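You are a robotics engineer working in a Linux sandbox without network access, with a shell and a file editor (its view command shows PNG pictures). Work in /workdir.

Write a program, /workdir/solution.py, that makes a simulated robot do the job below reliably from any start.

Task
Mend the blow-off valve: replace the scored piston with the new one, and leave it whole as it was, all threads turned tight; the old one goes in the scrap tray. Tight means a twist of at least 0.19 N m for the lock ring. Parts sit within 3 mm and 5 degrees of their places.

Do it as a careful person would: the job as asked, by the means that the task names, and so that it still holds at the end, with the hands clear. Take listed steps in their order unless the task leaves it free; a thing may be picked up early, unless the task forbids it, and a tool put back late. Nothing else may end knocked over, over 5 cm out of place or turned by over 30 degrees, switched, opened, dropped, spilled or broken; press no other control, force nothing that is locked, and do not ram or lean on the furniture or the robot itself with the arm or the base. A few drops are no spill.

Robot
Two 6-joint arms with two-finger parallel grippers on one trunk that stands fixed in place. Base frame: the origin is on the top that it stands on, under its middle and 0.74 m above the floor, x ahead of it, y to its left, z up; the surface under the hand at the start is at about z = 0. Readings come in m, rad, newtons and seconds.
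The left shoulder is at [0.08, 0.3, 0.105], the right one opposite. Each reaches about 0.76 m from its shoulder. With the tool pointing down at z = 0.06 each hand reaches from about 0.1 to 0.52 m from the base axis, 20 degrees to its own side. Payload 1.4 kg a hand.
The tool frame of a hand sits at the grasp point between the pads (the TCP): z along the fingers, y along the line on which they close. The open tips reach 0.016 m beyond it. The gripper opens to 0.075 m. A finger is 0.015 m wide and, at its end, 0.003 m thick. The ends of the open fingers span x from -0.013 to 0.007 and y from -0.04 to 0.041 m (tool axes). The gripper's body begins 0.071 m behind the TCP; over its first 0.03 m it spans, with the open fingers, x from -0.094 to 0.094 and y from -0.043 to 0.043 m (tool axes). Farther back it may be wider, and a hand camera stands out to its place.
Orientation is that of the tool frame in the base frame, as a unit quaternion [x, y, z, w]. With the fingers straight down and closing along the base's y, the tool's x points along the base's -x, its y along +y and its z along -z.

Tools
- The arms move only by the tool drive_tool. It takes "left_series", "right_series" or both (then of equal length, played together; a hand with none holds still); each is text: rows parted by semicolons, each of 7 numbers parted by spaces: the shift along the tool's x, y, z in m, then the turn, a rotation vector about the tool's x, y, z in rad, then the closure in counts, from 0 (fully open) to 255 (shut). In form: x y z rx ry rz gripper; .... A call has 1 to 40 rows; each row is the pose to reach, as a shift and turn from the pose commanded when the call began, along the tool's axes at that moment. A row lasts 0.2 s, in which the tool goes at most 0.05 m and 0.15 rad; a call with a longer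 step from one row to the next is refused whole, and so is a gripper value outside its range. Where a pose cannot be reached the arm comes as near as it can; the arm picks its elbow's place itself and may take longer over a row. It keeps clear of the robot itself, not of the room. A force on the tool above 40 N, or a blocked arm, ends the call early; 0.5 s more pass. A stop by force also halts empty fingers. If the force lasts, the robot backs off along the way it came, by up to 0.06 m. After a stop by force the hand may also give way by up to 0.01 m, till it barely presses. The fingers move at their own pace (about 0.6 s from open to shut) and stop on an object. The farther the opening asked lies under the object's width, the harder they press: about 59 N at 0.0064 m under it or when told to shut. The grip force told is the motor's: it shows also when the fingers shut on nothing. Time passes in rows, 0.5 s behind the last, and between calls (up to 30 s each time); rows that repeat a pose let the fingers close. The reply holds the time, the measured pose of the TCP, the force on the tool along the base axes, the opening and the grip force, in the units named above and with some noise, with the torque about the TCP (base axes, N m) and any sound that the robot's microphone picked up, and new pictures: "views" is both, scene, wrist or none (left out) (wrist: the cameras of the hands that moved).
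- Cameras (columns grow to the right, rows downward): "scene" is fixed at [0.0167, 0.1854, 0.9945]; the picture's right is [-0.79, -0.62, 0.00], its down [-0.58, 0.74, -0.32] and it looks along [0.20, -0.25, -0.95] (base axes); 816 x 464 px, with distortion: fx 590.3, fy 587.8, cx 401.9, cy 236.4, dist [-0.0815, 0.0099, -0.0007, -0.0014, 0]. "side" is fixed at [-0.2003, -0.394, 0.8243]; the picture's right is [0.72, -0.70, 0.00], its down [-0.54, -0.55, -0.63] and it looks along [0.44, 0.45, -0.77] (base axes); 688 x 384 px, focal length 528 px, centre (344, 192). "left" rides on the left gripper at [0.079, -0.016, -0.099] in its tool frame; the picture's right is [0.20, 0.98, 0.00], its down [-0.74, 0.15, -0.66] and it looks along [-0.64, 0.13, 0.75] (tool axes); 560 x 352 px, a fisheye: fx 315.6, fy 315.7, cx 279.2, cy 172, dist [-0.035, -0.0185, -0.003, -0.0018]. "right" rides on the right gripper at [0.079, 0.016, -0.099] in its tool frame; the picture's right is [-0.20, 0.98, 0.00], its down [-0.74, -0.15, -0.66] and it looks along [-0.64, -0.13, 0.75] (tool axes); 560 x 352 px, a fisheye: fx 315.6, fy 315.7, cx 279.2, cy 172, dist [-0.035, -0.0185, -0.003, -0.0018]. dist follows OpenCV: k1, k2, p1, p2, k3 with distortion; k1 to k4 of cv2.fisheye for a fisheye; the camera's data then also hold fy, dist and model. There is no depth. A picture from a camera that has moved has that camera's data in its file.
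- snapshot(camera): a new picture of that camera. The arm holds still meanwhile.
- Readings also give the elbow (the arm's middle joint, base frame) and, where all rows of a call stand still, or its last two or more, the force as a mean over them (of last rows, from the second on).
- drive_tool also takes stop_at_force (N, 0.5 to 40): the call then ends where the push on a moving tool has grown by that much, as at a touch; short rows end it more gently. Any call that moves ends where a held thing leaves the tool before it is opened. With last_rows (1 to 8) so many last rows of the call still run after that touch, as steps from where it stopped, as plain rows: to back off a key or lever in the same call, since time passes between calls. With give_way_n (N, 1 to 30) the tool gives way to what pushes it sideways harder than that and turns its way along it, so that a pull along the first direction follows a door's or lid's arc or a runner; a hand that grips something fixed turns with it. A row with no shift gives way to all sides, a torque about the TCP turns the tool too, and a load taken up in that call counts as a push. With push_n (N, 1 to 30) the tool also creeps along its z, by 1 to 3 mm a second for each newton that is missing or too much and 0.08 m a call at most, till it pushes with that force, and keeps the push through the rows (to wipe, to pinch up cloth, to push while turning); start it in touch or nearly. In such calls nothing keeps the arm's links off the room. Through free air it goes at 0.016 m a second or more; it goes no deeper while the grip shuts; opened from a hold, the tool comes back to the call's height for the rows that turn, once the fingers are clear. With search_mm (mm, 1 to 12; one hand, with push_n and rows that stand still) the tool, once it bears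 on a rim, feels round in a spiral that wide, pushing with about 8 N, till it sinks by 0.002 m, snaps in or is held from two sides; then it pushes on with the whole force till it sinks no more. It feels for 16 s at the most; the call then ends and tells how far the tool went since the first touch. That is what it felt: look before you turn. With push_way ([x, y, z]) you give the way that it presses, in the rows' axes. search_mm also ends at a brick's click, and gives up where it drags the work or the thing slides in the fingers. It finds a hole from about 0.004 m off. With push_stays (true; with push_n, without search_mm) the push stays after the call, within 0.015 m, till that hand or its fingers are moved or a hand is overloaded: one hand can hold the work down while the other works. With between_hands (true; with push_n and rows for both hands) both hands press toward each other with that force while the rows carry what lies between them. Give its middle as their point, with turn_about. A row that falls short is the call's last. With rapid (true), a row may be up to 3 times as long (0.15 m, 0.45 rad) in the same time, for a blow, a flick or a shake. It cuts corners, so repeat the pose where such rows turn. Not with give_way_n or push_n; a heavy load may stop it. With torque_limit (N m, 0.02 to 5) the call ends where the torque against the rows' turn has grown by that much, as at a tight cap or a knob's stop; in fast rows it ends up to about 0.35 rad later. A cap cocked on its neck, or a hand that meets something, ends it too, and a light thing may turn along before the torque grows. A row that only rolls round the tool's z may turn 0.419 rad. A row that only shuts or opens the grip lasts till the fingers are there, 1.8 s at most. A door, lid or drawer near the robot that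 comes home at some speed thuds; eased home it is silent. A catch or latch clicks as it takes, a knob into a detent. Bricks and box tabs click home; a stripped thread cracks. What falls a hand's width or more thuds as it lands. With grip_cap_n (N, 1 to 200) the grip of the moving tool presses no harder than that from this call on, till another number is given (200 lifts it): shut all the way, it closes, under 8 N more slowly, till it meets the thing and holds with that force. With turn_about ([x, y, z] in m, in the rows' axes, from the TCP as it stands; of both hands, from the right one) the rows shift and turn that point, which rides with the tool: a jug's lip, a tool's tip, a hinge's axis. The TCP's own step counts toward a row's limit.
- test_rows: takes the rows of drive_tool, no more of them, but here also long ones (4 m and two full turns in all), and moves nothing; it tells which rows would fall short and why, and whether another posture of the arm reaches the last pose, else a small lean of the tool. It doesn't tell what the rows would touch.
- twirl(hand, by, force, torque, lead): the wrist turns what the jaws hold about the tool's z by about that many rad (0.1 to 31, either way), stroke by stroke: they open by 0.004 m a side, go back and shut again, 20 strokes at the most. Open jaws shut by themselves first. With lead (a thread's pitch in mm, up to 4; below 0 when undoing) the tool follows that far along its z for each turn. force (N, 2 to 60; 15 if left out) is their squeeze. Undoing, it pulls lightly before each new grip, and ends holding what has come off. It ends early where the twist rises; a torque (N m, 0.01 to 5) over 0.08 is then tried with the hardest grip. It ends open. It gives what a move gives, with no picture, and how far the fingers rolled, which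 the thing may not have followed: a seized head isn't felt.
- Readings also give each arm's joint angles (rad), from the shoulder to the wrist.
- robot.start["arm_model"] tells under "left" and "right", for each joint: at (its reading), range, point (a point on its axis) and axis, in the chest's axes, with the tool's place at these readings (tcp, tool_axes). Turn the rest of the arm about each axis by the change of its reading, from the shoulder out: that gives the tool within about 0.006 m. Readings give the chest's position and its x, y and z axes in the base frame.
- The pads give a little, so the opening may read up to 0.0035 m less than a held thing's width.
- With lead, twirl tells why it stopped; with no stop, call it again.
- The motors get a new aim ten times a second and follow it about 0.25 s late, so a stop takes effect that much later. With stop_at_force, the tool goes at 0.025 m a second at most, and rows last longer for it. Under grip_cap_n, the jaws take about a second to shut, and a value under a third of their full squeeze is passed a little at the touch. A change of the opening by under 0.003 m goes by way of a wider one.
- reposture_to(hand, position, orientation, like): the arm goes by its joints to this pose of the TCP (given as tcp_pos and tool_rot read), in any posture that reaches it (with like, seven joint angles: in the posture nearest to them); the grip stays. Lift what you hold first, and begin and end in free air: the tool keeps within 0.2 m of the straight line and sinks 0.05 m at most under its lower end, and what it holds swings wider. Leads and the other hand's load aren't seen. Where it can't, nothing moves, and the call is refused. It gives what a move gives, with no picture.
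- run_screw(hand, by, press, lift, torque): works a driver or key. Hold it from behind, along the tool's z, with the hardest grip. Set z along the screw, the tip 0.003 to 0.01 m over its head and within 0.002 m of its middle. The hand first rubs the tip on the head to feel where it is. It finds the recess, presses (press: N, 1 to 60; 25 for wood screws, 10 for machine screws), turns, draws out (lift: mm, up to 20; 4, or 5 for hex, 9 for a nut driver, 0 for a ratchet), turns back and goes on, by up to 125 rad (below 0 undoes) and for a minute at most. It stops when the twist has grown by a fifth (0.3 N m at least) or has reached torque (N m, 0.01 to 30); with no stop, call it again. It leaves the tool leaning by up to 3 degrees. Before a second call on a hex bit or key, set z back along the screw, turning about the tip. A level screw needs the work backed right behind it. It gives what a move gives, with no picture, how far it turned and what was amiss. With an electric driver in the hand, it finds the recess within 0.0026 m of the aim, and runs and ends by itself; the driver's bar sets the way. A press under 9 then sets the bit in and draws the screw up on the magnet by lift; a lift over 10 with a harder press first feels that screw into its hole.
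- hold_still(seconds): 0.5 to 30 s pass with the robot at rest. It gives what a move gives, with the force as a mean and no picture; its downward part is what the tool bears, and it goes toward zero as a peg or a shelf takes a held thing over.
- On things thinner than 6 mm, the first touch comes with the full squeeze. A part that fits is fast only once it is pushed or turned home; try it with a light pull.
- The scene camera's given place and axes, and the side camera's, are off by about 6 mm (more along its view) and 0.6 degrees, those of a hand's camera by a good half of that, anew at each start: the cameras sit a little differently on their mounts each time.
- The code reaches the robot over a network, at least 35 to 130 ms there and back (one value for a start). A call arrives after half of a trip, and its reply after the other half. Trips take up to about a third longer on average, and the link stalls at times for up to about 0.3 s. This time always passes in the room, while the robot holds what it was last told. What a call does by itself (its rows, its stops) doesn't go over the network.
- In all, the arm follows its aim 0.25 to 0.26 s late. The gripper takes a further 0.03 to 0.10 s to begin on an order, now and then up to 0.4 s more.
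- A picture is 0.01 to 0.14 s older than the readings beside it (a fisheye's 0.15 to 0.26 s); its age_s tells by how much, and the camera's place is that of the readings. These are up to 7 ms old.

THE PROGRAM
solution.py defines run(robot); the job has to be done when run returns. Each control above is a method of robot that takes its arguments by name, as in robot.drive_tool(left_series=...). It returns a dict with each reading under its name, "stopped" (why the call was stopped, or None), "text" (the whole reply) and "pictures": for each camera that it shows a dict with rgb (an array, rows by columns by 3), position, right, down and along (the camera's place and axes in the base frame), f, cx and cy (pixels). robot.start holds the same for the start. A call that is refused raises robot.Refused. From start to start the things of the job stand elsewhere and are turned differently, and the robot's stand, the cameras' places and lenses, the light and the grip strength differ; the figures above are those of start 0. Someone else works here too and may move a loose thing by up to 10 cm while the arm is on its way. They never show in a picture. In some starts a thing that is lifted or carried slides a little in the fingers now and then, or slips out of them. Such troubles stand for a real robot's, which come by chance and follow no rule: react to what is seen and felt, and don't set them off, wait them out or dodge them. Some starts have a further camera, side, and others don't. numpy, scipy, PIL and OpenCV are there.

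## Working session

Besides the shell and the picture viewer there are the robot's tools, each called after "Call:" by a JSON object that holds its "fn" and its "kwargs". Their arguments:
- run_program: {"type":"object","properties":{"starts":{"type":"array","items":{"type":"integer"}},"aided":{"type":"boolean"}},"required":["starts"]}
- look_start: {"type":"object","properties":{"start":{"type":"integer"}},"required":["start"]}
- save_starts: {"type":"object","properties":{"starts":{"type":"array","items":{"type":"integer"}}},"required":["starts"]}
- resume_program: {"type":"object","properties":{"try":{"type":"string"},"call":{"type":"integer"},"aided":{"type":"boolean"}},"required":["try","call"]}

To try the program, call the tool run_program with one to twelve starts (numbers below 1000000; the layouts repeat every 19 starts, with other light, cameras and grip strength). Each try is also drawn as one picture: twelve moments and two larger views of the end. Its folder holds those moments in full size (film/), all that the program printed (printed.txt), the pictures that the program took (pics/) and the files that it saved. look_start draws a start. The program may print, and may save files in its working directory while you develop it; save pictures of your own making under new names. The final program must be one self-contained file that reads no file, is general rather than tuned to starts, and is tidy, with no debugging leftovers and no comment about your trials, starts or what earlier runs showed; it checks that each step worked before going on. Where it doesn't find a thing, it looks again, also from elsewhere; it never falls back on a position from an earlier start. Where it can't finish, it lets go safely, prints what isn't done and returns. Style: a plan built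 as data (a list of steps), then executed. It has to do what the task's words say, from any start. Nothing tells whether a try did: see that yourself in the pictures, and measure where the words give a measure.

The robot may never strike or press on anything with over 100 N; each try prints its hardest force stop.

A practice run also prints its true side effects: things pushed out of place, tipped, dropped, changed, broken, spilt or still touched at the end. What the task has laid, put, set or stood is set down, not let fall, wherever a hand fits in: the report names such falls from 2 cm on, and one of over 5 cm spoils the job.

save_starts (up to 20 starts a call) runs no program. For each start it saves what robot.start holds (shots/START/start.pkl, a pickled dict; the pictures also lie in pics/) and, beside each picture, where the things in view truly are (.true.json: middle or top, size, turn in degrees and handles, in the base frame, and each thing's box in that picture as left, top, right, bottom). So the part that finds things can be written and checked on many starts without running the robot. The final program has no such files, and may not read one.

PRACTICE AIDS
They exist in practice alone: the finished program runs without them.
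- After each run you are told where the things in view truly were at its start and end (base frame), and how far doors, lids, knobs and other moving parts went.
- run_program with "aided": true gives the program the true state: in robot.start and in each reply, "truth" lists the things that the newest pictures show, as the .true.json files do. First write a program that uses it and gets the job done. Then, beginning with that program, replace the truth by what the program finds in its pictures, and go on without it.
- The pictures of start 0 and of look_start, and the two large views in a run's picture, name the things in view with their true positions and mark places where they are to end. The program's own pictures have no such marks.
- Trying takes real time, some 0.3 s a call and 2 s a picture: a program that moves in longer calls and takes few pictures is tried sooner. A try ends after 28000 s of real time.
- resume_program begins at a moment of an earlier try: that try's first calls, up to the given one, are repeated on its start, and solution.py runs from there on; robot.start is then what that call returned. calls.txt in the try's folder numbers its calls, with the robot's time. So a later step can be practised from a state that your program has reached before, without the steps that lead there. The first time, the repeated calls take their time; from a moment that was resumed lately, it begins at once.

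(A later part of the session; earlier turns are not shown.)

View /workdir/v/m.png

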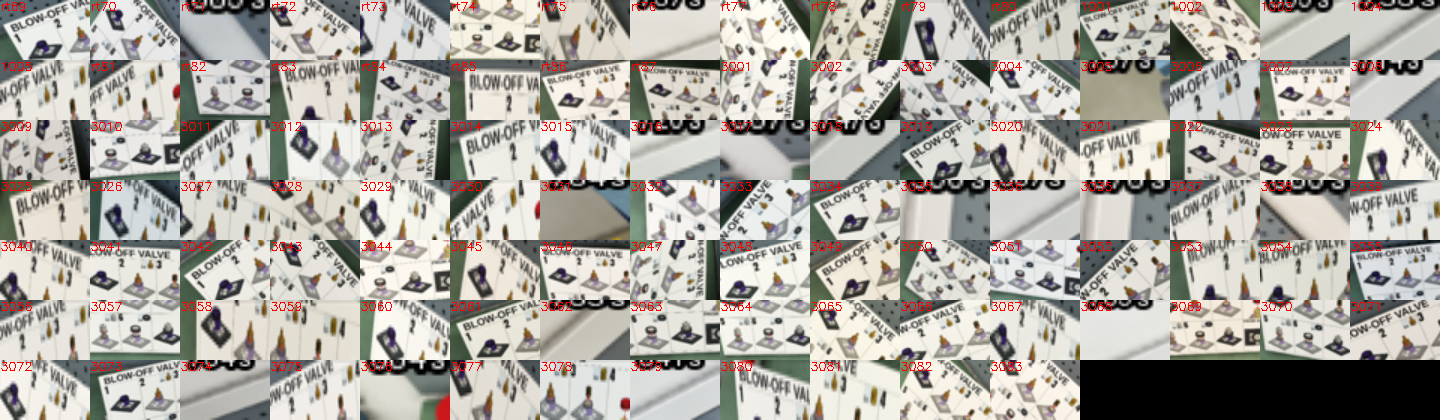

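```bash
cd /workdir; ls; cat q35.py; cat leaf.py; wc -l src/*.py
```

```text
D.pkl
a1.py
a2.py
a3.py
a4.py
a5.py
a6.py
a7.py
a8.py
a9.py
bundle.py
chk.py
cov.py
cov0.pkl
cov0.txt
cov1.pkl
cov1.txt
e1.py
e2.py
e3.py
e4.py
e5.py
e6.py
e7.py
e8.py
errm.py
ev.py
exp.py
exp10.py
exp11.py
exp12.py
exp13.py
exp14.py
exp15.py
exp16.py
exp17.py
exp18.py
fin.sh
final_v1.py
final_v2.py
final_v3.py
final_v4.py
finger.pkl
finger2.pkl
fingerfit.py
fingerfit2.py
geo.py
inner.py
jl.py
kin.py
leaf.py
lg.py
lib0.py
mc.py
mk.sh
mont.py
mv.py
ov.py
pics
pr1.py
pr2.py
q1.py
q10.pkl
q10.py
q11.py
q12.py
q12_0.txt
q12_1.txt
q13.py
q14.py
q15.py
q16.pkl
q16.py
q17.py
q18.py
q19.py
q2.py
q20.py
q21.py
q22.pkl
q22.py
q23.py
q24.pkl
q24.py
q25.pkl
q25.py
q26.py
q27.py
q28.py
q29.pkl
q29.py
q3.pkl
q3.py
q30.py
q31.py
q32.py
q32_0.txt
q32_1.txt
q33.py
q33_0.txt
q33_1.txt
q34.py
q35.py
q4.py
q5.py
q6.py
q7.py
q8.py
q9.py
ra.py
runs
shots
sm.py
sm2.py
solution.py
src
src_v1
src_v10
src_v2
src_v3
src_v4
src_v5
src_v6
src_v7
src_v8
src_v9
start0
strokes.py
sub.py
t1.py
t2.py
t3.py
t4.py
t5.py
t6.py
t7.py
t8.py
t9.py
t_scene.py
tl.py
tl2.py
und.py
v
valvefit.py
vb.py
vis.py
from ov import *
n=next(n for n in range(5000,5057) if n%19==3080%19)
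st=pickle.load(open(f'shots/{n}/start.pkl','rb'))
class R:
    start=st;Refused=KeyError
    def snapshot(s,camera): return {'pictures':{camera:st['pictures'][camera]}}
    def drive_tool(s,**k): return {'stopped':None,'text':''}
    test_rows=drive_tool
j=Job(R());j.survey(NEW_PISTON);b=j.bench;print(b.axis,b.leaflet)
b.stack=[NEW_PISTON,SPRING];b.loose={SEAT:pose([.032,.092,0]),DOME:pose([.349,-.279,0]),RING:pose([.096,-.101,0])}
h=j.hand=j.hands[1];park=downward(h.base+0.24*heading(-1.2)+CRUISE*UP,-1.2);Hand.T=property(lambda s:park)
s=j.stance_at(h,SEAT,b.loose[SEAT]);print(s)
_c=b.clearance
def c(P,but=()):
    print(np.array([k.distance(P).min() for k in b.obstacles(but)])*1e3);return _c(P,but)
b.clearance=c
h.settle=lambda *p,**k:print('chosen radii',np.array([h.radius(T) for T in p]))
j.travel(overlooking(np.array([.032,.092,0]),s.yaw,s.lean))
"""How far the leaflet's picture has moved between the second and last moment of film.png (px of a 320 px tile)."""
import glob,sys,cv2,numpy as np
def tile(im,i): r,c=divmod(i,4);return im[r*200+9:r*200+191,c*320:(c+1)*320]
def leaf(t):
    h=cv2.cvtColor(t,cv2.COLOR_BGR2HSV);m=((h[...,1]<60)&(h[...,2]>0.62*np.percentile(h[...,2],99))).astype(np.uint8)
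    g=cv2.cvtColor(t,cv2.COLOR_BGR2GRAY).astype(np.float32)
    e=cv2.blur(abs(cv2.Laplacian(g,-1))*cv2.dilate(m,None),(41,31))*cv2.blur(m.astype(np.float32),(41,31))
    return np.unravel_index(e.argmax(),e.shape)
crops=[];out=[]
for run in sys.argv[1:]:
  for d in sorted(glob.glob(f'runs/{run}_start*')):
    im=cv2.imread(d+'/film.png');a,b=tile(im,1),tile(im,11);y,x=leaf(b)
    y0,x0=max(0,y-16),max(0,x-25);P=b[y0:y+16,x0:x+25]
    best=None
    for k in 0,1:
        r=cv2.matchTemplate(tile(im,k),P,cv2.TM_CCOEFF_NORMED);v,u=np.unravel_index(r.argmax(),r.shape)
        if best is None or r.max()>best[0]: best=r.max(),x0-u,y0-v
    c=cv2.resize(b[max(0,y-20):y+20,max(0,x-30):x+30],(90,60));cv2.putText(c,d[-4:],(0,10),0,0.4,(0,0,255),1);crops.append(c)
    if best[0]<0.97 or best[1] or best[2]: out.append('%s %.2f (%d,%d)'%(d[5:],*best))
print(len(crops),'checked; differing:',*out,sep='\n')
while len(crops)%16: crops.append(crops[0]*0)
cv2.imwrite('v/m.png',np.vstack([np.hstack(crops[i:i+16]) for i in range(0,len(crops),16)]))
  212 src/a_geom.py
  192 src/b_shapes.py
   71 src/c_parts.py
  219 src/c_spot.py
  269 src/d_hand.py
   94 src/dev.py
  112 src/e_room.py
  676 src/f_job.py
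 1845 total
```

```bash
cd /workdir; cat src/f_job.py
```

```text
# ---------------------------------------------------------------- the job

CRUISE = 0.155
SWING = 1.4                 # half a stroke on the lock ring
SQUEEZE = 35
PAD = 0.0085                # the middle of the pads lies this far beyond the grasp point
INSET = 0.0015              # a part is gripped this far toward the broad side of the fingers
RISING, TIGHT, AT_STOP = 0.22, 0.3, 0.55        # twist as read, with the joints' friction in it (N m)
BACK, FORTH = -0.72, 0.78   # the hand's utmost leans close to the table
LEANS = (0, -0.15, 0.3, 0.55, FORTH)
FAIR = 0.3

Stance = namedtuple("Stance", "score yaw lean")


def gripping(part, T, yaw, lean=0.0):
    """The hand's pose for gripping a part that rests at T: upright, on its side or upside down."""
    standing = carry(T, (part.grip - PAD) * UP) + PAD * UP, INSET + PAD * np.sin(lean)
    lying = part.foot(T) + max(0.02, part.girth / 2 + 0.006) * UP, 0.015 * np.sin(lean) + 2 * INSET * (abs(lean) < 0.4)
    inverted = part.foot(T) + max(0.02, part.height) * UP, PAD * np.sin(lean)
    point, inset = (standing, lying, inverted)[posture(T)]
    return downward(point - inset * heading(yaw), yaw, lean)


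def straightened(T):
    """The hand come upright. From a forward lean it turns about its body, which draws the tips back."""
    yaw = yaw_of(T)
    return downward(T[:3, 3] - 0.12 * max(np.arcsin(T[:3, 2] @ heading(yaw)), 0) * heading(yaw), yaw)


def overlooking(point, yaw, lean):
    """The hand's pose for a first look at a part that is to be gripped so."""
    return straightened(downward(point - 0.015 * heading(yaw) + 0.11 * UP, yaw, lean))


def opening(width):
    return min(OPEN, width + 0.022)


def grips(hand, T, leans=(0,)):
    """The yaws and leans at which a hand may grip a part that rests at T."""
    yaws = top_way(T) + np.array([0, np.pi]) if tipped(T) else hand.bearing(T[:3, 3]) + np.linspace(-1.8, 1.8, 13)
    return [(yaw, lean) for lean in leans for yaw in yaws]


def righting_grips(hand, T):
    """The grips from which a fallen part can be given a quarter turn toward upright."""
    return [(top_way(T), BACK), (top_way(T) + np.pi, FORTH)] if quarters(T) == 1 else grips(hand, T, (BACK, FORTH))


class Job:
    def __init__(self, robot):
        self.link = Link(robot)
        self.hands = [Hand(self.link, name) for name in ("left", "right")]
        self.bench = Bench([hand.base for hand in self.hands])
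        self.hand = self.main = self.held = self.hold = self.gripped = None
        self.trained, self.spots, self.missing = set(), {}, []

    # ---- getting about

    def travel(self, target, but=()):
        """Up to the cruising height, round the arm's base by the clearest arc, and down to the target."""
        hand, height = self.hand, self.headroom

        def polar(T):
            bearing = hand.bearing(T[:3, 3])
            return np.array([hand.radius(T), bearing, wrap(yaw_of(T) - bearing)])

        def arc(limit):
            a, b = polar(straightened(hand.T)), polar(target)
            corners = [a, np.r_[np.clip(a[0], 0.17, limit), a[1:]], np.r_[np.clip(b[0], 0.17, limit), b[1:]], b]
            steps = [p + (q - p) * t for p, q in zip(corners, corners[1:])
                     for t in np.linspace(0, 1, 1 + int(np.ceil(abs((q - p) / [0.03, 0.1, 0.14]).max())))[1:]]
            return [downward(hand.base + r * heading(bearing) + height * UP, bearing + roll) for r, bearing, roll in [a, *steps]]

        path = max((arc(limit) for limit in (1, 0.32, 0.28, 0.24, 0.2)),
                   key=lambda path: min(self.bench.clearance(hand.hull(path, hand.width), but), 0.02))
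        hand.settle(*path, target, within=0.004)

    def rise(self, z):
        self.hand.follow([at_height(self.hand.T, z)], step=0.012)

    def park(self):
        hand = self.hand
        if hand is not None:
            self.travel(downward(hand.base + 0.24 * heading(1.2 * hand.side) + CRUISE * UP, 1.2 * hand.side))
            self.hand = None

    def switch(self, hand):
        if hand is not self.hand:
            self.park()
            self.hand = hand

    def use(self, hand):
        self.switch(hand)
        if hand.name not in self.trained:
            self.circle()

    def stance(self, hand, point, width, choices, poses, but, lift=0.03):
        """The best choice of yaw and lean for work over a point; `poses` gives the hand's lowest poses
        for a choice. Its score is 1 at most; below 0 it cannot be done."""
        bearing, best = hand.bearing(point), Stance(-99.0, 0.0, 0.0)
        least = min(abs(lean) for _, lean in choices)
        for cost, yaw, lean in sorted((0.1 * abs(wrap(yaw - bearing)) + 0.4 * np.sqrt(abs(lean) - least), yaw, lean)
                                      for yaw, lean in choices):
            if best.score < 1 - cost:
                low, high = poses(yaw, lean), overlooking(point, yaw, lean)
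                room = self.bench.clearance(hand.hull([*low, *(shifted(T, lift * UP) for T in low), high], opening(width)), but)
                slack = min(hand.slack(hand.joints_for(T)).min() for T in low)
                ease = min(1, room / 0.02, slack / 0.1)
                score = ease - cost * abs(ease)
                if score > best.score:
                    allowed = score < -1 or all(map(hand.reaches, [*low, high] if lean > 0.1 else low))
                    best = max(best, Stance(score if allowed else -1.0, yaw, lean))
        return best

    def stance_at(self, hand, part, T, choices=None, but=(), lift=0.03):
        """The best way for a hand to grip a part that rests at T."""
        return self.stance(hand, part.foot(T), part.span(T), choices or grips(hand, T),
                           lambda yaw, lean: [gripping(part, T, yaw, lean)], [part, *but], lift)

    def stance_at_valve(self, hand, part):
        return self.stance_at(hand, part, self.bench.on_valve(part), but=["valve"], lift=part.gates[0] - part.home)

    def stance_down(self, point, but=()):
        """The best way to set the held part down. If it is to lie, it must lie well for being stood up."""
        hand, part, tilt = self.hand, self.held, self.tilt

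        def poses(yaw, _):
            T, lean = part.resting(point, yaw, tilt), BACK if tilt > 0 else FORTH
            return [T @ inv(self.hold)] + [gripping(part, T, yaw, lean), overlooking(point, yaw, lean)] * (quarters(T) == 1)

        return self.stance(hand, point, hand.width, grips(hand, pose(point), [self.lean - tilt]), poses, but)

    def best_hand(self, part, point, but=()):
        """The hand that does best both at the valve and at a point, and how well."""
        scores = [min(self.stance_at_valve(hand, part).score, self.stance_at(hand, part, pose(point), but=but).score) for hand in self.hands]
        return max(zip(self.hands, scores), key=lambda pair: pair[1] + 0.2 * (pair[0] is self.hand))

    def free_spot(self, hands):
        """The place nearest the valve where the held part can be set down and these hands can get at it.
        A part that has to be set down again gets another place."""
        bench, part = self.bench, self.held
        grid = np.array([[x, y, 0] for x in np.arange(0.08, 0.45, 0.015) for y in np.arange(-0.55, 0.55, 0.015)])
        room = np.min([block.distance(grid) for block in bench.obstacles()], 0) - part.radius
        cost = norm(grid - bench.axis, axis=1) + 6 * np.maximum(0.065 - room, 0)
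        for hand in hands:
            cost += 4 * np.maximum(abs(norm(grid - hand.base, axis=1) - 0.265) - 0.075, 0)
        for spot in self.spots.setdefault(part, []):
            cost += 0.12 * (norm(grid - spot, axis=1) < 0.04)
        order = [i for i in np.argsort(cost) if room[i] > 0.02][:40]
        for least in 0.85, 0.5, 0.1:
            for i in order:
                if all(self.stance_at(h, part, pose(grid[i])).score > least for h in hands) and self.stance_down(grid[i]).score > least - 0.15:
                    self.spots[part].append(grid[i])
                    return grid[i]
        if len(hands) > 1:
            return self.free_spot([self.hand])
        raise Trouble(f"there is no room for the {part.name}")

    # ---- seeing

    def overview(self):
        view = self.bench.aligned(squared_up(self.link.picture("scene"), self.bench.bases))
        for hand in self.hands:
            view.hide(hand.hull([hand.T], hand.width))
        return view

    def views(self):
        """Pictures of the bench: from the fixed cameras, then again and from the hands as these go all round their reach."""
        self.park()
        yield self.overview()
        yield self.bench.aligned(self.link.picture("side")) if "side" in self.link.state["pictures"] else self.overview()
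        for hand in self.hands:
            self.switch(hand)
            for bearing, roll in (0.6, 0), (0, 0), (-0.6, 0), (-1.2, 0), (-1.0, -0.9), (-0.2, -1.5), (-0.8, 1.5):
                self.travel(downward(hand.base + 0.2 * heading(bearing * hand.side) + CRUISE * UP, (bearing + roll) * hand.side))
                yield self.overview()
                yield hand.look()

    def search(self, name, find, skip=0):
        for view in islice(self.views(), skip, None):
            found = find(view)
            if found is not None:
                return found
        raise Trouble(f"the {name} is nowhere to be seen")

    def locate(self, part):
        """Finds a part on the table."""
        bench = self.bench
        bench.loose.pop(part, None)
        misses = bench.strayed.setdefault(part, [])
        bench.loose[part] = self.search(part.name, lambda view: bench.seek(view, part), skip=len(misses[2:]))

    def circle(self):
        """Pictures of the valve from several sides. They also teach the hand where it truly is."""
        hand, point = self.hand, self.bench.axis
        bearing, mounted, views = hand.bearing(point), hand.name in self.trained, []
        hand.jaws(OPEN)
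        for back, roll, z in (0.08, 0, 0.155), (0.075, 0.9, 0.14), (0.075, -0.9, 0.14), (0.05, 0, 0.155):
            target = downward(point - back * heading(bearing + roll) + z * UP, bearing + roll)
            if views and self.bench.clearance(hand.hull([target], OPEN)) < 0.015:
                continue
            self.travel(target)
            mounted = mounted or hand.find_mount()
            views += filter(None, [self.look(must=False)])
        if not views:
            raise Mishap(f"the {hand.name} hand's camera does not find the valve")
        self.trained.add(hand.name)
        return views

    def look(self, must=True):
        """A hand's picture at the valve; it corrects the hand's pose and that of what it holds."""
        hand, bench = self.hand, self.bench
        for _ in range(2):
            view = hand.look()
            others = bench.bodies()
            if self.held:
                self.check_hold(view)
                others.append((self.held.shape, hand.T @ self.hold))
            T, support = find_nearby(view, bench.shape, bench.valve, others, () if hand.name in self.trained else (0.04, 0.08))
            if support > 0.5:
                hand.fix(bench.valve @ inv(T) @ hand.T)
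                return view.placed(hand.T @ hand.mount)
        if must:
            raise Mishap("the valve is not where it should be")
        return None

    def check_hold(self, view):
        """The first picture of a grip tells how far ahead the part sits, later ones whether it has slid."""
        view = view.placed(self.hand.mount)
        others = [(shape, inv(self.hand.T) @ T) for shape, T in [(BODY, self.bench.valve), *self.bench.bodies()]]
        if self.gripped is None:
            T, support, _ = fit_shape(view, self.held.shape, self.hold, [0.003, 0.001, 0.001, 0.01, 0.02, 1e-3], others)
            self.gripped = self.hold = T if support > 0.65 else self.hold
            return
        T, support = find_hold(view, self.held, self.gripped, others)
        if support > 0.5 and norm(gap(T, self.gripped)[:3]) > 0.004:
            self.gripped = self.hold = T
        elif support > 0.65:
            self.hold = T

    @property
    def lean(self):
        """How far the fingers lean against what they hold."""
        return np.arctan2(-self.hold[0, 2], -self.hold[2, 2])

    @property
    def tilt(self):
        """The tilt at which the held part is set down: as nearly upright as the hand can lean."""
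        left = np.sign(self.lean) * ((abs(self.lean) + 0.5) // (np.pi / 2)) * np.pi / 2
        return self.lean - np.clip(self.lean - left, BACK, FORTH)

    @property
    def headroom(self):
        """The height at which the upright hand, with what it holds, passes over the valve."""
        return max(CRUISE, self.bench.top + 0.012 + (self.hold[2, 3] + self.held.depth(self.lean) if self.held else 2 * PAD))

    @property
    def slid(self):
        return self.hold[2, 3] - self.held.grip > 0.005 or abs(self.lean) > 5 * DEG

    def lift_of(self, part, view, least=0.55):
        """How far above its place on the valve a part is seen to sit; None unless the share `least` of its edges bear that out."""
        bench = self.bench
        others = [(BODY, bench.valve), *bench.bodies(but=part)]
        T, support, _ = max((fit_shape(view, part.shape, bench.on_valve(part, lift), [0.001, 0.001, 0.003, 0.03, 0.03, 1e-3], others)
                             for lift in (0, 0.004)), key=lambda fit: fit[1])
        seen = support > least and coloured(view, tints(view)[part.tint], part, T)[0] > part.fill / 2
        return T[2, 3] - part.home if seen and bench.sits(part, T) else None

    def check_tray(self, view):
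        """The scored piston, held or not, must be over the middle of the tray."""
        hand, bench = self.hand, self.bench
        T = hand.T @ self.hold if self.held else bench.loose[OLD_PISTON]
        tray, support, _ = fit_shape(view, TRAY, bench.tray, [0.01, 0.01, 0.003, 0.01, 0.01, 0.05], [(PISTON, T)], reach=30)
        if support < 0.55 or norm(tray[:2, 3] - OLD_PISTON.foot(T)[:2]) > 0.025:
            bench.tray = at_height(tray, 0) if support > 0.55 else self.search("scrap tray", find_tray)
            self.switch(hand)
            raise Mishap("the scrap tray is not where it should be")

    def line_up(self, target, within):
        """Brings the hand to a pose at the valve, by sight. `target` gives the pose after each look."""
        for _ in range(3):
            self.hand.settle(target(), within=1.5 * within, step=0.012)
            self.look()
            miss = gap(target(), self.hand.T)
            if norm(miss[:2]) < within and abs(miss[2]) < 2 * within:
                break

    # ---- gripping and letting go

    def grip(self, part, T):
        """Shuts the fingers on a part that rests at T."""
        hand = self.hand
        hand.jaws(0, grip_cap_n=SQUEEZE)
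        if not -0.004 < hand.width - part.span(T) < 0.002:
            raise Mishap(f"the fingers did not close on the {part.name}")
        self.held, self.hold, self.gripped = part, inv(hand.T) @ T, None
< truncated lines 300-340 >
...ap(top_way(T) - top_way(planned)) * (quarters(T) == 1), stance.lean)
            miss, hover = gap(target, hand.T), part.top(T) + 0.025
            if norm(miss[:3]) < 0.002:
                break
            if norm(miss[:2]) > 0.005:
                self.rise(max(hand.T[2, 3], hover))
                target = at_height(target, hover)
            hand.settle(target, step=0.012)
        self.grip(part, part.settled(T))
        del bench.loose[part]
        self.check_hold(hand.look())
        self.rise(hand.T[2, 3] + 0.025)
        return True

    def set_down(self, point, in_tray=False):
        hand, part, bench = self.hand, self.held, self.bench
        but = ["tray"] * in_tray
        _, yaw, lean = self.stance_down(point, but)

        def above(z):
            return self.placing(point + z * UP, yaw, self.tilt)

        self.travel(above(0.04), but)
        view = hand.look()
        self.check_hold(view)
        if in_tray:
            self.check_tray(view)
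        hand.follow([above(0.006)], step=0.008)
        if self.touch_down(above(0)) > 0.008:
            self.check_hold(hand.look())
            if self.touch_down(above(0)) > 0.008:
                raise Mishap(f"something is in the way of the {part.name}")
        self.ease(above(0))
        T = bench.loose[part] = part.settled(hand.T @ self.hold)
        self.release()
        hand.follow([at_height(hand.T, part.top(T) + 0.03), overlooking(point, yaw, lean)], step=0.012)
        view = hand.look()
        if not quarters(bench.spot(view, part, T)):
            bench.strayed.pop(part, None)
        if in_tray:
            self.check_tray(view)

    # ---- at the valve

    def take_off(self, part, hand):
        self.use(hand)
        bench = self.bench
        yaw = hand.bearing(bench.axis) - SWING if part is RING else self.stance_at_valve(hand, part).yaw
        self.travel(gripping(part, pose(bench.axis + (part.gates[0] + 0.005) * UP), yaw), ["valve"])
        hand.jaws(opening(part.width))
        view = self.look()
        if part is RING:
            self.unscrew(part, self.ring_lift(view))
        else:
            self.line_up(lambda: gripping(part, bench.on_valve(part), yaw), 0.0012)
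            self.grip(part, bench.on_valve(part))
        bench.stack.remove(part)
        self.look()
        yaw = yaw_of(hand.T)
        hand.follow([self.placing(bench.axis + (part.gates[0] + 0.008) * UP, yaw)], step=0.005)
        self.look()
        if self.slid:
            self.lower_in(part, yaw)
            raise Mishap(f"the {part.name} slid in the fingers")

    def take_lodged(self, part, T):
        """Takes up a part that has come to rest askew on the valve, with the broad side of the fingers clear of it."""
        bench = self.bench
        bench.loose[part] = T
        choices = [(top_way(T), 0), (top_way(T) + np.pi, min(tilt_of(T), 0.5))] if tipped(T) else None
        stances = {hand: self.stance_at(hand, part, T, choices, ["valve"]) for hand in self.hands}
        hand = max(self.hands, key=lambda hand: stances[hand].score + 0.3 * (hand is self.hand))
        self.use(hand)
        target = gripping(part, T, stances[hand].yaw, stances[hand].lean)
        above = at_height(target, bench.top + 0.025)
        self.travel(above, ["valve"])
        hand.jaws(opening(part.span(T)))
        self.line_up(lambda: above, 0.003)
        self.line_up(lambda: target, 0.0015)
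        self.grip(part, T)
        del bench.loose[part]
        self.look()
        hand.follow([shifted(hand.T, 0.025 * (UP if quarters(T) else T[:3, 2]))], step=0.005)

    def lower_in(self, part, yaw):
        """Lowers the held part into its place, feeling round for it if need be, and lets go."""
        hand, bench = self.hand, self.bench
        for z in part.gates:
            if z < (hand.T @ self.hold)[2, 3] + 0.004:
                self.line_up(lambda: self.placing(bench.axis + z * UP, yaw), 0.0008)
        for radius in 0, 0.002, 0.004:
            seated = self.placing(bench.axis + (part.home + part.rest) * UP, yaw)
            if radius:
                hand.follow([shifted(at_height(seated, hand.T[2, 3] - 0.005), radius * heading(a)) for a in np.arange(17) * np.pi / 8])
            self.touch_down(seated)
            self.look()
            if (hand.T @ self.hold)[2, 3] < part.home + part.rest + 0.0022:
                break
        else:
            raise Mishap(f"the {part.name} does not go into its place")
        self.ease(seated)
        self.release()
        bench.stack.append(part)
        self.rise(part.home + part.height + 0.03)
        if self.lift_of(part, self.look()) is None:
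            raise Mishap(f"the {part.name} does not sit in its place")

    def ring_lift(self, view):
        return np.clip(self.lift_of(RING, view) or 0, 0, RING.rest)

    def on_ring(self, roll, lift):
        return gripping(RING, self.bench.on_valve(RING, lift), self.hand.bearing(self.bench.axis) + roll)

    def regrip_ring(self, roll, lift):
        """Swings the open hand round to a roll and grips the ring."""
        now = wrap(yaw_of(self.hand.T) - self.hand.bearing(self.bench.axis))
        if abs(now - roll) > 0.5:
            self.hand.follow([self.on_ring(r, lift + 0.002) for r in np.linspace(now, roll, 22)])
        self.line_up(lambda: self.on_ring(roll, lift), 0.0012)
        self.grip(RING, self.bench.on_valve(RING, lift))

    def unscrew(self, ring, lift):
        """Turns the ring stroke by stroke, till it comes along with a light pull."""
        hand, gain = self.hand, PITCH * SWING / np.pi
        for _ in range(16):
            self.regrip_ring(-SWING, lift)
            hand.follow([self.on_ring(SWING * (2 * t - 1), lift + gain * t) for t in np.linspace(0, 1, 22)[1:]])
            lift = min(lift + gain, ring.rest)
            low = hand.T[2, 3]
            hand.follow([self.on_ring(SWING, lift + 0.016)], step=0.004)
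            if hand.T[2, 3] - low > 0.005:
                return
            hand.follow([self.on_ring(SWING, lift)], step=0.008)
            self.release()
        raise Trouble("the lock ring does not come off")

    def tighten(self, ring, lift):
        """Turns the ring down in short steps, and shorter ones once the twist rises, till it is at its stop.
        Returns the last twist."""
        hand, twists = self.hand, [0.0]
        for _ in range(16):
            self.regrip_ring(SWING, lift)
            roll, floor = SWING, hand.T[2, 3] - ring.home - ring.grip - 0.003
            while roll > 0.01 - SWING:
                steps = np.array([0.07] if max(twists[-2:]) > RISING else [0.14, 0.28])
                hand.follow([self.on_ring(r, floor) for r in roll - steps])
                roll -= steps[-1]
                twists.append(hand.reading("ft_torque")[2])
                if twists[-1] > AT_STOP and twists[-2] > RISING or min(twists[-8:]) > TIGHT:
                    self.release()
                    return twists[-1]
            lift = max(0, lift - PITCH * SWING / np.pi)
            self.release()
        raise Mishap("the lock ring does not come tight")

    # ---- the steps of the plan

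    def survey(self, new_part):
        """Takes both arms out of the way and finds the valve, the tray, the leaflet and the new part."""
        bench = self.bench
        for hand in self.hands:
            self.hand, T = hand, hand.T
            hand.follow([shifted(T, (0.22 - hand.radius(T)) * heading(hand.bearing(T[:3, 3])) + 0.02 * UP)])
            self.park()
        bench.valve = self.search("valve", find_valve)
        bench.leaflet = next(filter(None, map(find_leaflet, islice(self.views(), 2))), None)
        bench.tray = self.search("scrap tray", find_tray)
        self.main = min(self.hands, key=lambda hand: norm(hand.base - bench.axis))
        self.locate(new_part)

    def lay_aside(self, part):
        if part in self.bench.stack:
            self.take_off(part, self.main)
        elif part in self.bench.strayed:
            self.fetch(part, self.main)
        if self.held:
            self.set_down(self.free_spot([self.main]))

    def scrap(self, part):
        if self.bench.in_tray(part):
            return
        point = self.bench.tray[:3, 3] + TRAY_FLOOR * UP
        hand, score = self.best_hand(part, point, ["tray"])
        if part in self.bench.stack and score > FAIR:
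            self.take_off(part, hand)
        else:
            if part in self.bench.stack:
                self.lay_aside(part)
            self.fetch(part, max(self.hands, key=lambda hand: self.stance_at(hand, part, pose(point), but=["tray"]).score))
        self.set_down(point, in_tray=True)

    def fetch(self, part, hand):
        """Picks a part up with this hand, fingers upright. If it has fallen over or stands badly
        for that, it is first turned or moved, by whichever hand gets at it best."""

        def best(options):
            scored = [(self.stance_at(h, part, T, choices).score, h, choices) for h, choices in options]
            return max(scored, key=lambda option: option[0] * (1.3 if option[1] is hand else 1))

        for patience in range(8, 0, -1):
            T = self.bench.loose[part]
            score, mover, choices = best([(h, righting_grips(h, T)) for h in self.hands] if quarters(T) else [(hand, grips(hand, T))])
            if score < FAIR and patience > 3:
                other = best([(h, grips(h, T, LEANS)) for h in self.hands])
                if other[0] > 1.5 * score:
                    score, mover, choices = other
            if self.pick_up(part, mover, choices):
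                if mover is hand and abs(self.lean) < 0.1:
                    return
                self.set_down(self.free_spot({mover, hand}))
        raise Mishap(f"the {part.name} will not stand where it can be picked up")

    def put_on(self, part):
        bench = self.bench
        if part not in bench.stack:
            hand, score = self.best_hand(part, part.foot(bench.loose[part]))
            self.fetch(part, hand if score > FAIR else self.main)
            yaw = self.stance_at_valve(self.hand, part).yaw
            self.travel(self.placing(bench.axis + (part.gates[0] + 0.012) * UP, yaw), ["valve"])
            self.look()
            if self.slid:
                raise Mishap(f"the {part.name} slid in the fingers")
            self.lower_in(part, yaw)

    def screw_on(self, ring):
        self.put_on(ring)
        self.use(self.main)
        self.travel(self.on_ring(SWING, 0.075), ["valve"])
        self.hand.jaws(OPEN)
        twist = self.tighten(ring, self.ring_lift(self.look()))
        self.rise(CRUISE)
        lift = self.lift_of(ring, self.look())
        if lift is None or lift > 0.002:
            self.lay_aside(ring)
            raise Mishap("the lock ring was not home")
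        print(f"The lock ring is home, at a twist of {twist:.2f} N m as read.")

    def withdraw(self, _):
        self.park()

    # ---- after a mishap

    def free_hand(self):
        """Stands what the hand carries on a free spot, or else just opens it. Tells if it stood something."""
        hand = self.hand
        if self.held and self.held not in self.bench.stack and not hand.empty:
            self.rise(max(hand.T[2, 3], self.headroom))
            self.set_down(self.free_spot([hand]))
            return True
        if hand is not None and hand.closure == 255:
            self.held = None
            hand.jaws(max(hand.width + 0.015, 0.035))
        return False

    def check_valve(self, part):
        """Tells whether a part was on the valve. Unless it sits in its place, it is stood on the table."""
        bench = self.bench
        bench.stack = [other for other in bench.stack if other is not part]
        bench.loose.pop(part, None)
        home, centre, others = bench.on_valve(part), bench.axis + bench.top * UP, [(BODY, bench.valve), *bench.bodies()]
        bench.loose[part] = pose(centre)        # for all that is known, it stands this high
        self.use(self.main)
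        yaw = self.stance_at_valve(self.hand, part).yaw
        self.travel(downward(bench.axis - 0.015 * heading(yaw) + self.headroom * UP, yaw), ["valve"])
        surely_home = self.lift_of(part, self.look(), least=0.68) is not None
        T = home if surely_home else find_lodged(self.circle(), part, home, centre, others)
        del bench.loose[part]
        if T is not None and bench.sits(part, T):
            bench.stack.append(part)
        elif T is not None:
            bench.strayed.setdefault(part, [])
            self.take_lodged(part, T)
            self.free_hand()
        return T is not None

    def recover(self, part):
        """Gets the part standing or finds it. If it fell, it may have knocked the tray, the seat or the spring."""
        bench = self.bench
        if self.main is not None and not self.free_hand() and part not in self.missing:
            self.missing.append(part)
        while self.missing:
            part = self.missing[0]
            fell = part not in bench.loose or aloft(bench.loose[part]) or len(bench.strayed.get(part, [])) > 1
            if not (fell and self.check_valve(part)):
                self.locate(part)
                tray = find_tray(next(self.views()))
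                bench.tray = bench.tray if tray is None else tray
            knocked = [other for other in bench.stack[-1:] if fell and other in (SEAT, SPRING) and other is not part]
            self.missing = self.missing[1:] + knocked


PLAN = [
    ("survey", NEW_PISTON),
    ("lay_aside", RING),
    ("lay_aside", DOME),
    ("lay_aside", SEAT),
    ("lay_aside", SPRING),
    ("scrap", OLD_PISTON),
    ("put_on", NEW_PISTON),
    ("put_on", SPRING),
    ("put_on", SEAT),
    ("put_on", DOME),
    ("screw_on", RING),
    ("withdraw", RING),
]
ATTEMPTS = 8


def carry_out(job, action, part):
    """Does a step. After a mishap it first puts back on the valve what has been knocked off."""
    for attempt in range(ATTEMPTS):
        try:
            if attempt:
                job.recover(part)
                for step in PLAN[:PLAN.index((action, part))]:
                    if step[0] == "put_on" and step[1] not in job.bench.stack:
                        carry_out(job, *step)
            return getattr(job, action)(part)
        except Mishap as mishap:
            print(f"{action} ({part.name}): {mishap}")
    raise Trouble(f"{ATTEMPTS} attempts failed")


def run(robot):
    job = Job(robot)
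    for index, step in enumerate(PLAN):
        try:
            carry_out(job, *step)
        except Exception as trouble:
            print(f"Giving up: {trouble}. Not done:", ", ".join(f"{action} ({part.name})" for action, part in PLAN[index:]))
            for tidy in job.free_hand, job.free_hand, job.park:
                try:
                    tidy()
                except Exception as trouble:
                    print(f"While letting go: {trouble}")
            return
    print("The valve is whole again with the new piston; the scored one is in the scrap tray.")
```

```bash
cd /workdir; sed -n 295,345p src/f_job.py; cat src/e_room.py
```

```text
        hand = self.hand
        hand.jaws(0, grip_cap_n=SQUEEZE)
        if not -0.004 < hand.width - part.span(T) < 0.002:
            raise Mishap(f"the fingers did not close on the {part.name}")
        self.held, self.hold, self.gripped = part, inv(hand.T) @ T, None
        self.hold = pose(self.hold[:3, 3] * [1, 0, 1], turn([0, self.lean, 0]) @ UPRIGHT)

    def release(self):
        self.held = None
        self.hand.jaws(opening(self.hand.width))

    def placing(self, point, yaw, tilt=0.0):
        """The hand's pose that puts the held part on a point."""
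        return self.held.resting(point, yaw, tilt) @ inv(self.hold)

    def touch_down(self, target):
        """Lowers the hand to the target, or as far as it takes for what it holds to bear on something.
        The soft arm presses by a few newtons only. Returns how far above the target the hand has stopped."""
        hand, floor = self.hand, target[2, 3] - 0.005
        for _ in range(14):
            z = hand.T[2, 3]
            goal = max(z - 0.011, min(floor, z - 0.005))
            hand.follow([at_height(target, goal)], step=0.004, jiggle=True)
            if hand.T[2, 3] > goal + 0.003 and z - hand.T[2, 3] < (0.001 if hand.T[2, 3] > target[2, 3] + 0.002 else 1):
                break
        return hand.T[2, 3] - target[2, 3]

    def ease(self, target):
        """Takes the push off, so that the hand stays where it is when it lets go."""
        self.hand.follow([at_height(target, self.hand.T[2, 3] - 0.002)])

    # ---- at the table

    def pick_up(self, part, hand, choices):
        """Tells whether it did: it leaves a part that turns out to rest otherwise than was thought."""
        self.use(hand)
        bench = self.bench
        planned = T = bench.loose[part]
        stance = self.stance_at(hand, part, T, choices)
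        self.travel(overlooking(part.foot(T), stance.yaw, stance.lean))
        hand.jaws(opening(part.span(T)))
        for look in range(6):
            T = bench.spot(hand.look(), part, T, close=look > 0)
            if T[:3, 2] @ planned[:3, 2] < 0.96:
                return False
            target = gripping(part, T, stance.yaw + wrap(top_way(T) - top_way(planned)) * (quarters(T) == 1), stance.lean)
            miss, hover = gap(target, hand.T), part.top(T) + 0.025
            if norm(miss[:3]) < 0.002:
                break
            if norm(miss[:2]) > 0.005:
                self.rise(max(hand.T[2, 3], hover))
# ---------------------------------------------------------------- what stands where

class Block:
    """An obstacle: a box whose upright edges are rounded outward by `radius`."""

    def __init__(self, T, half, radius=0.0):
        self.inverse, self.half, self.radius = inv(T), np.array(half), radius

    def distance(self, points):
        q = abs(carry(self.inverse, points)) - self.half
        across = norm(np.maximum(q[..., :2], 0), axis=-1) + np.minimum(q[..., :2].max(-1), 0) - self.radius
        return np.hypot(np.maximum(across, 0), np.maximum(q[..., 2], 0)) + np.minimum(np.maximum(across, q[..., 2]), 0)


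def post(point, radius, height):
    return Block(pose([point[0], point[1], 0]), (0, 0, height), radius)


class Bench:
    """Where things were last seen."""

    LEAFLET_LEAN, LEAFLET_HEIGHT = 27 * DEG, 0.3

    def __init__(self, bases):
        self.bases = bases
        self.valve = self.tray = self.leaflet = None
        self.stack = [OLD_PISTON, SPRING, SEAT, DOME, RING]
        self.loose = {}
        self.strayed = {}       # the parts that had to be sought, with the places that they were missed at

    @property
    def axis(self):
        return self.valve[:3, 3]

    @property
    def shape(self):
        return WHOLE if RING in self.stack else BODY

    @property
    def top(self):
        return max([0.062, *(part.home + part.height for part in self.stack), *(part.top(T) for part, T in self.loose.items() if aloft(T))])

    def spot(self, view, part, guess, close=False):
        """Notes where a loose part rests. One that has strayed may have landed any way up."""
        doubt = 0.0 if close else 1.0 if part in self.strayed else 0.72
        T = find_again(view, part, guess, self.bodies(but=part), doubt)
        if T is None:
            self.strayed.setdefault(part, []).extend([] if close else [part.foot(guess)])
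            raise Mishap(f"the {part.name} is not where it should be")
        self.loose[part] = T
        return T

    def aligned(self, view):
        """A fixed camera's picture, shifted so that it shows the valve where that is known to stand."""
        if self.valve is None:
            return view
        T, support, _ = fit_valve(view, self.shape, self.valve, 30, self.bodies())
        return view.placed(shifted(view.T, (self.axis - T[:3, 3]) * (support > 0.55)))

    def seek(self, view, part):
        """Where a picture shows a part on the table, or None. Things of its tint are hidden, as they would merge with it."""
        alike = [(other.shape, T) for other, T in self.loose.items() if other.tint == part.tint]
        for shape, T in alike + [(PLATE, self.valve)] * (part.tint == "dark"):
            view.hide(all_edges(view, shape, T)[0])
        return find_part(view, part, lambda point: self.may_rest(part, point), self.bodies())

    def on_valve(self, part, lift=0.0):
        return shifted(self.valve, (part.home + lift) * UP)

    def sits(self, part, T):
        miss = gap(T, self.on_valve(part))
        return norm(miss[:2]) < 0.003 and tilt_of(T) < 4 * DEG and -0.004 < miss[2] < part.rest + 0.003

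    def bodies(self, but=None):
        return ([(part.shape, self.on_valve(part)) for part in self.stack if part is not but]
                + [(part.shape, T) for part, T in self.loose.items() if part is not but])

    def fixtures(self, but=()):
        blocks = [post((0, 0), 0.055, 0.08), post((0, 0), 0.04, 0.6)] + [post(base, 0.045, 0.15) for base in self.bases]
        if self.valve is not None:
            blocks.append(Block(self.valve, (0.05, 0.065, 0.016)))
            if "valve" not in but:
                blocks += [post(self.axis, 0.029, self.top), Block(self.valve, (0.053, 0.017, 0.05))]
        if self.tray is not None and "tray" not in but:
            blocks.append(Block(self.tray, (0.066, 0.051, 0.03)))
        if self.leaflet is not None:
            a, b = self.leaflet
            R = turn(np.arctan2(a[0] - b[0], b[1] - a[1]) * UP) @ turn([0, self.LEAFLET_LEAN, 0])
            face = pose(np.r_[(a + b) / 2, 0], R) @ pose([0.1, 0, 0])
            blocks.append(Block(face, (0.1, norm(a - b) / 2, self.LEAFLET_HEIGHT)))
        return blocks

    def obstacles(self, but=()):
        return (self.fixtures(but) + [Block(pose(base), (0.04, 0.105, 0.012)) for base in self.bases]
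                + [Block(T @ pose(part.height / 2 * UP), (0, 0, part.height / 2), part.radius)
                   for part, T in self.loose.items() if part not in but])

    def may_rest(self, part, point):
        """Whether a part is to be sought at a point: where the hands work, nothing known stands
        and it has not been sought in vain twice already."""
        return (point[0] > -0.02 and min(norm(point - base) for base in self.bases) < 0.56
                and all(block.distance(point) > 0 for block in self.fixtures(["tray"] * (part is OLD_PISTON)))
                and all(norm((point - other.foot(T))[:2]) > 0.022 for other, T in self.loose.items())
                and sum(norm((point - miss)[:2]) < 0.02 for miss in self.strayed.get(part, [])) < 2)

    def in_tray(self, part):
        return part in self.loose and Block(self.tray, (0.055, 0.04, 0.03)).distance(part.foot(self.loose[part])) < 0

    def clearance(self, points, but=()):
        return min(block.distance(points).min() for block in self.obstacles(but))
```

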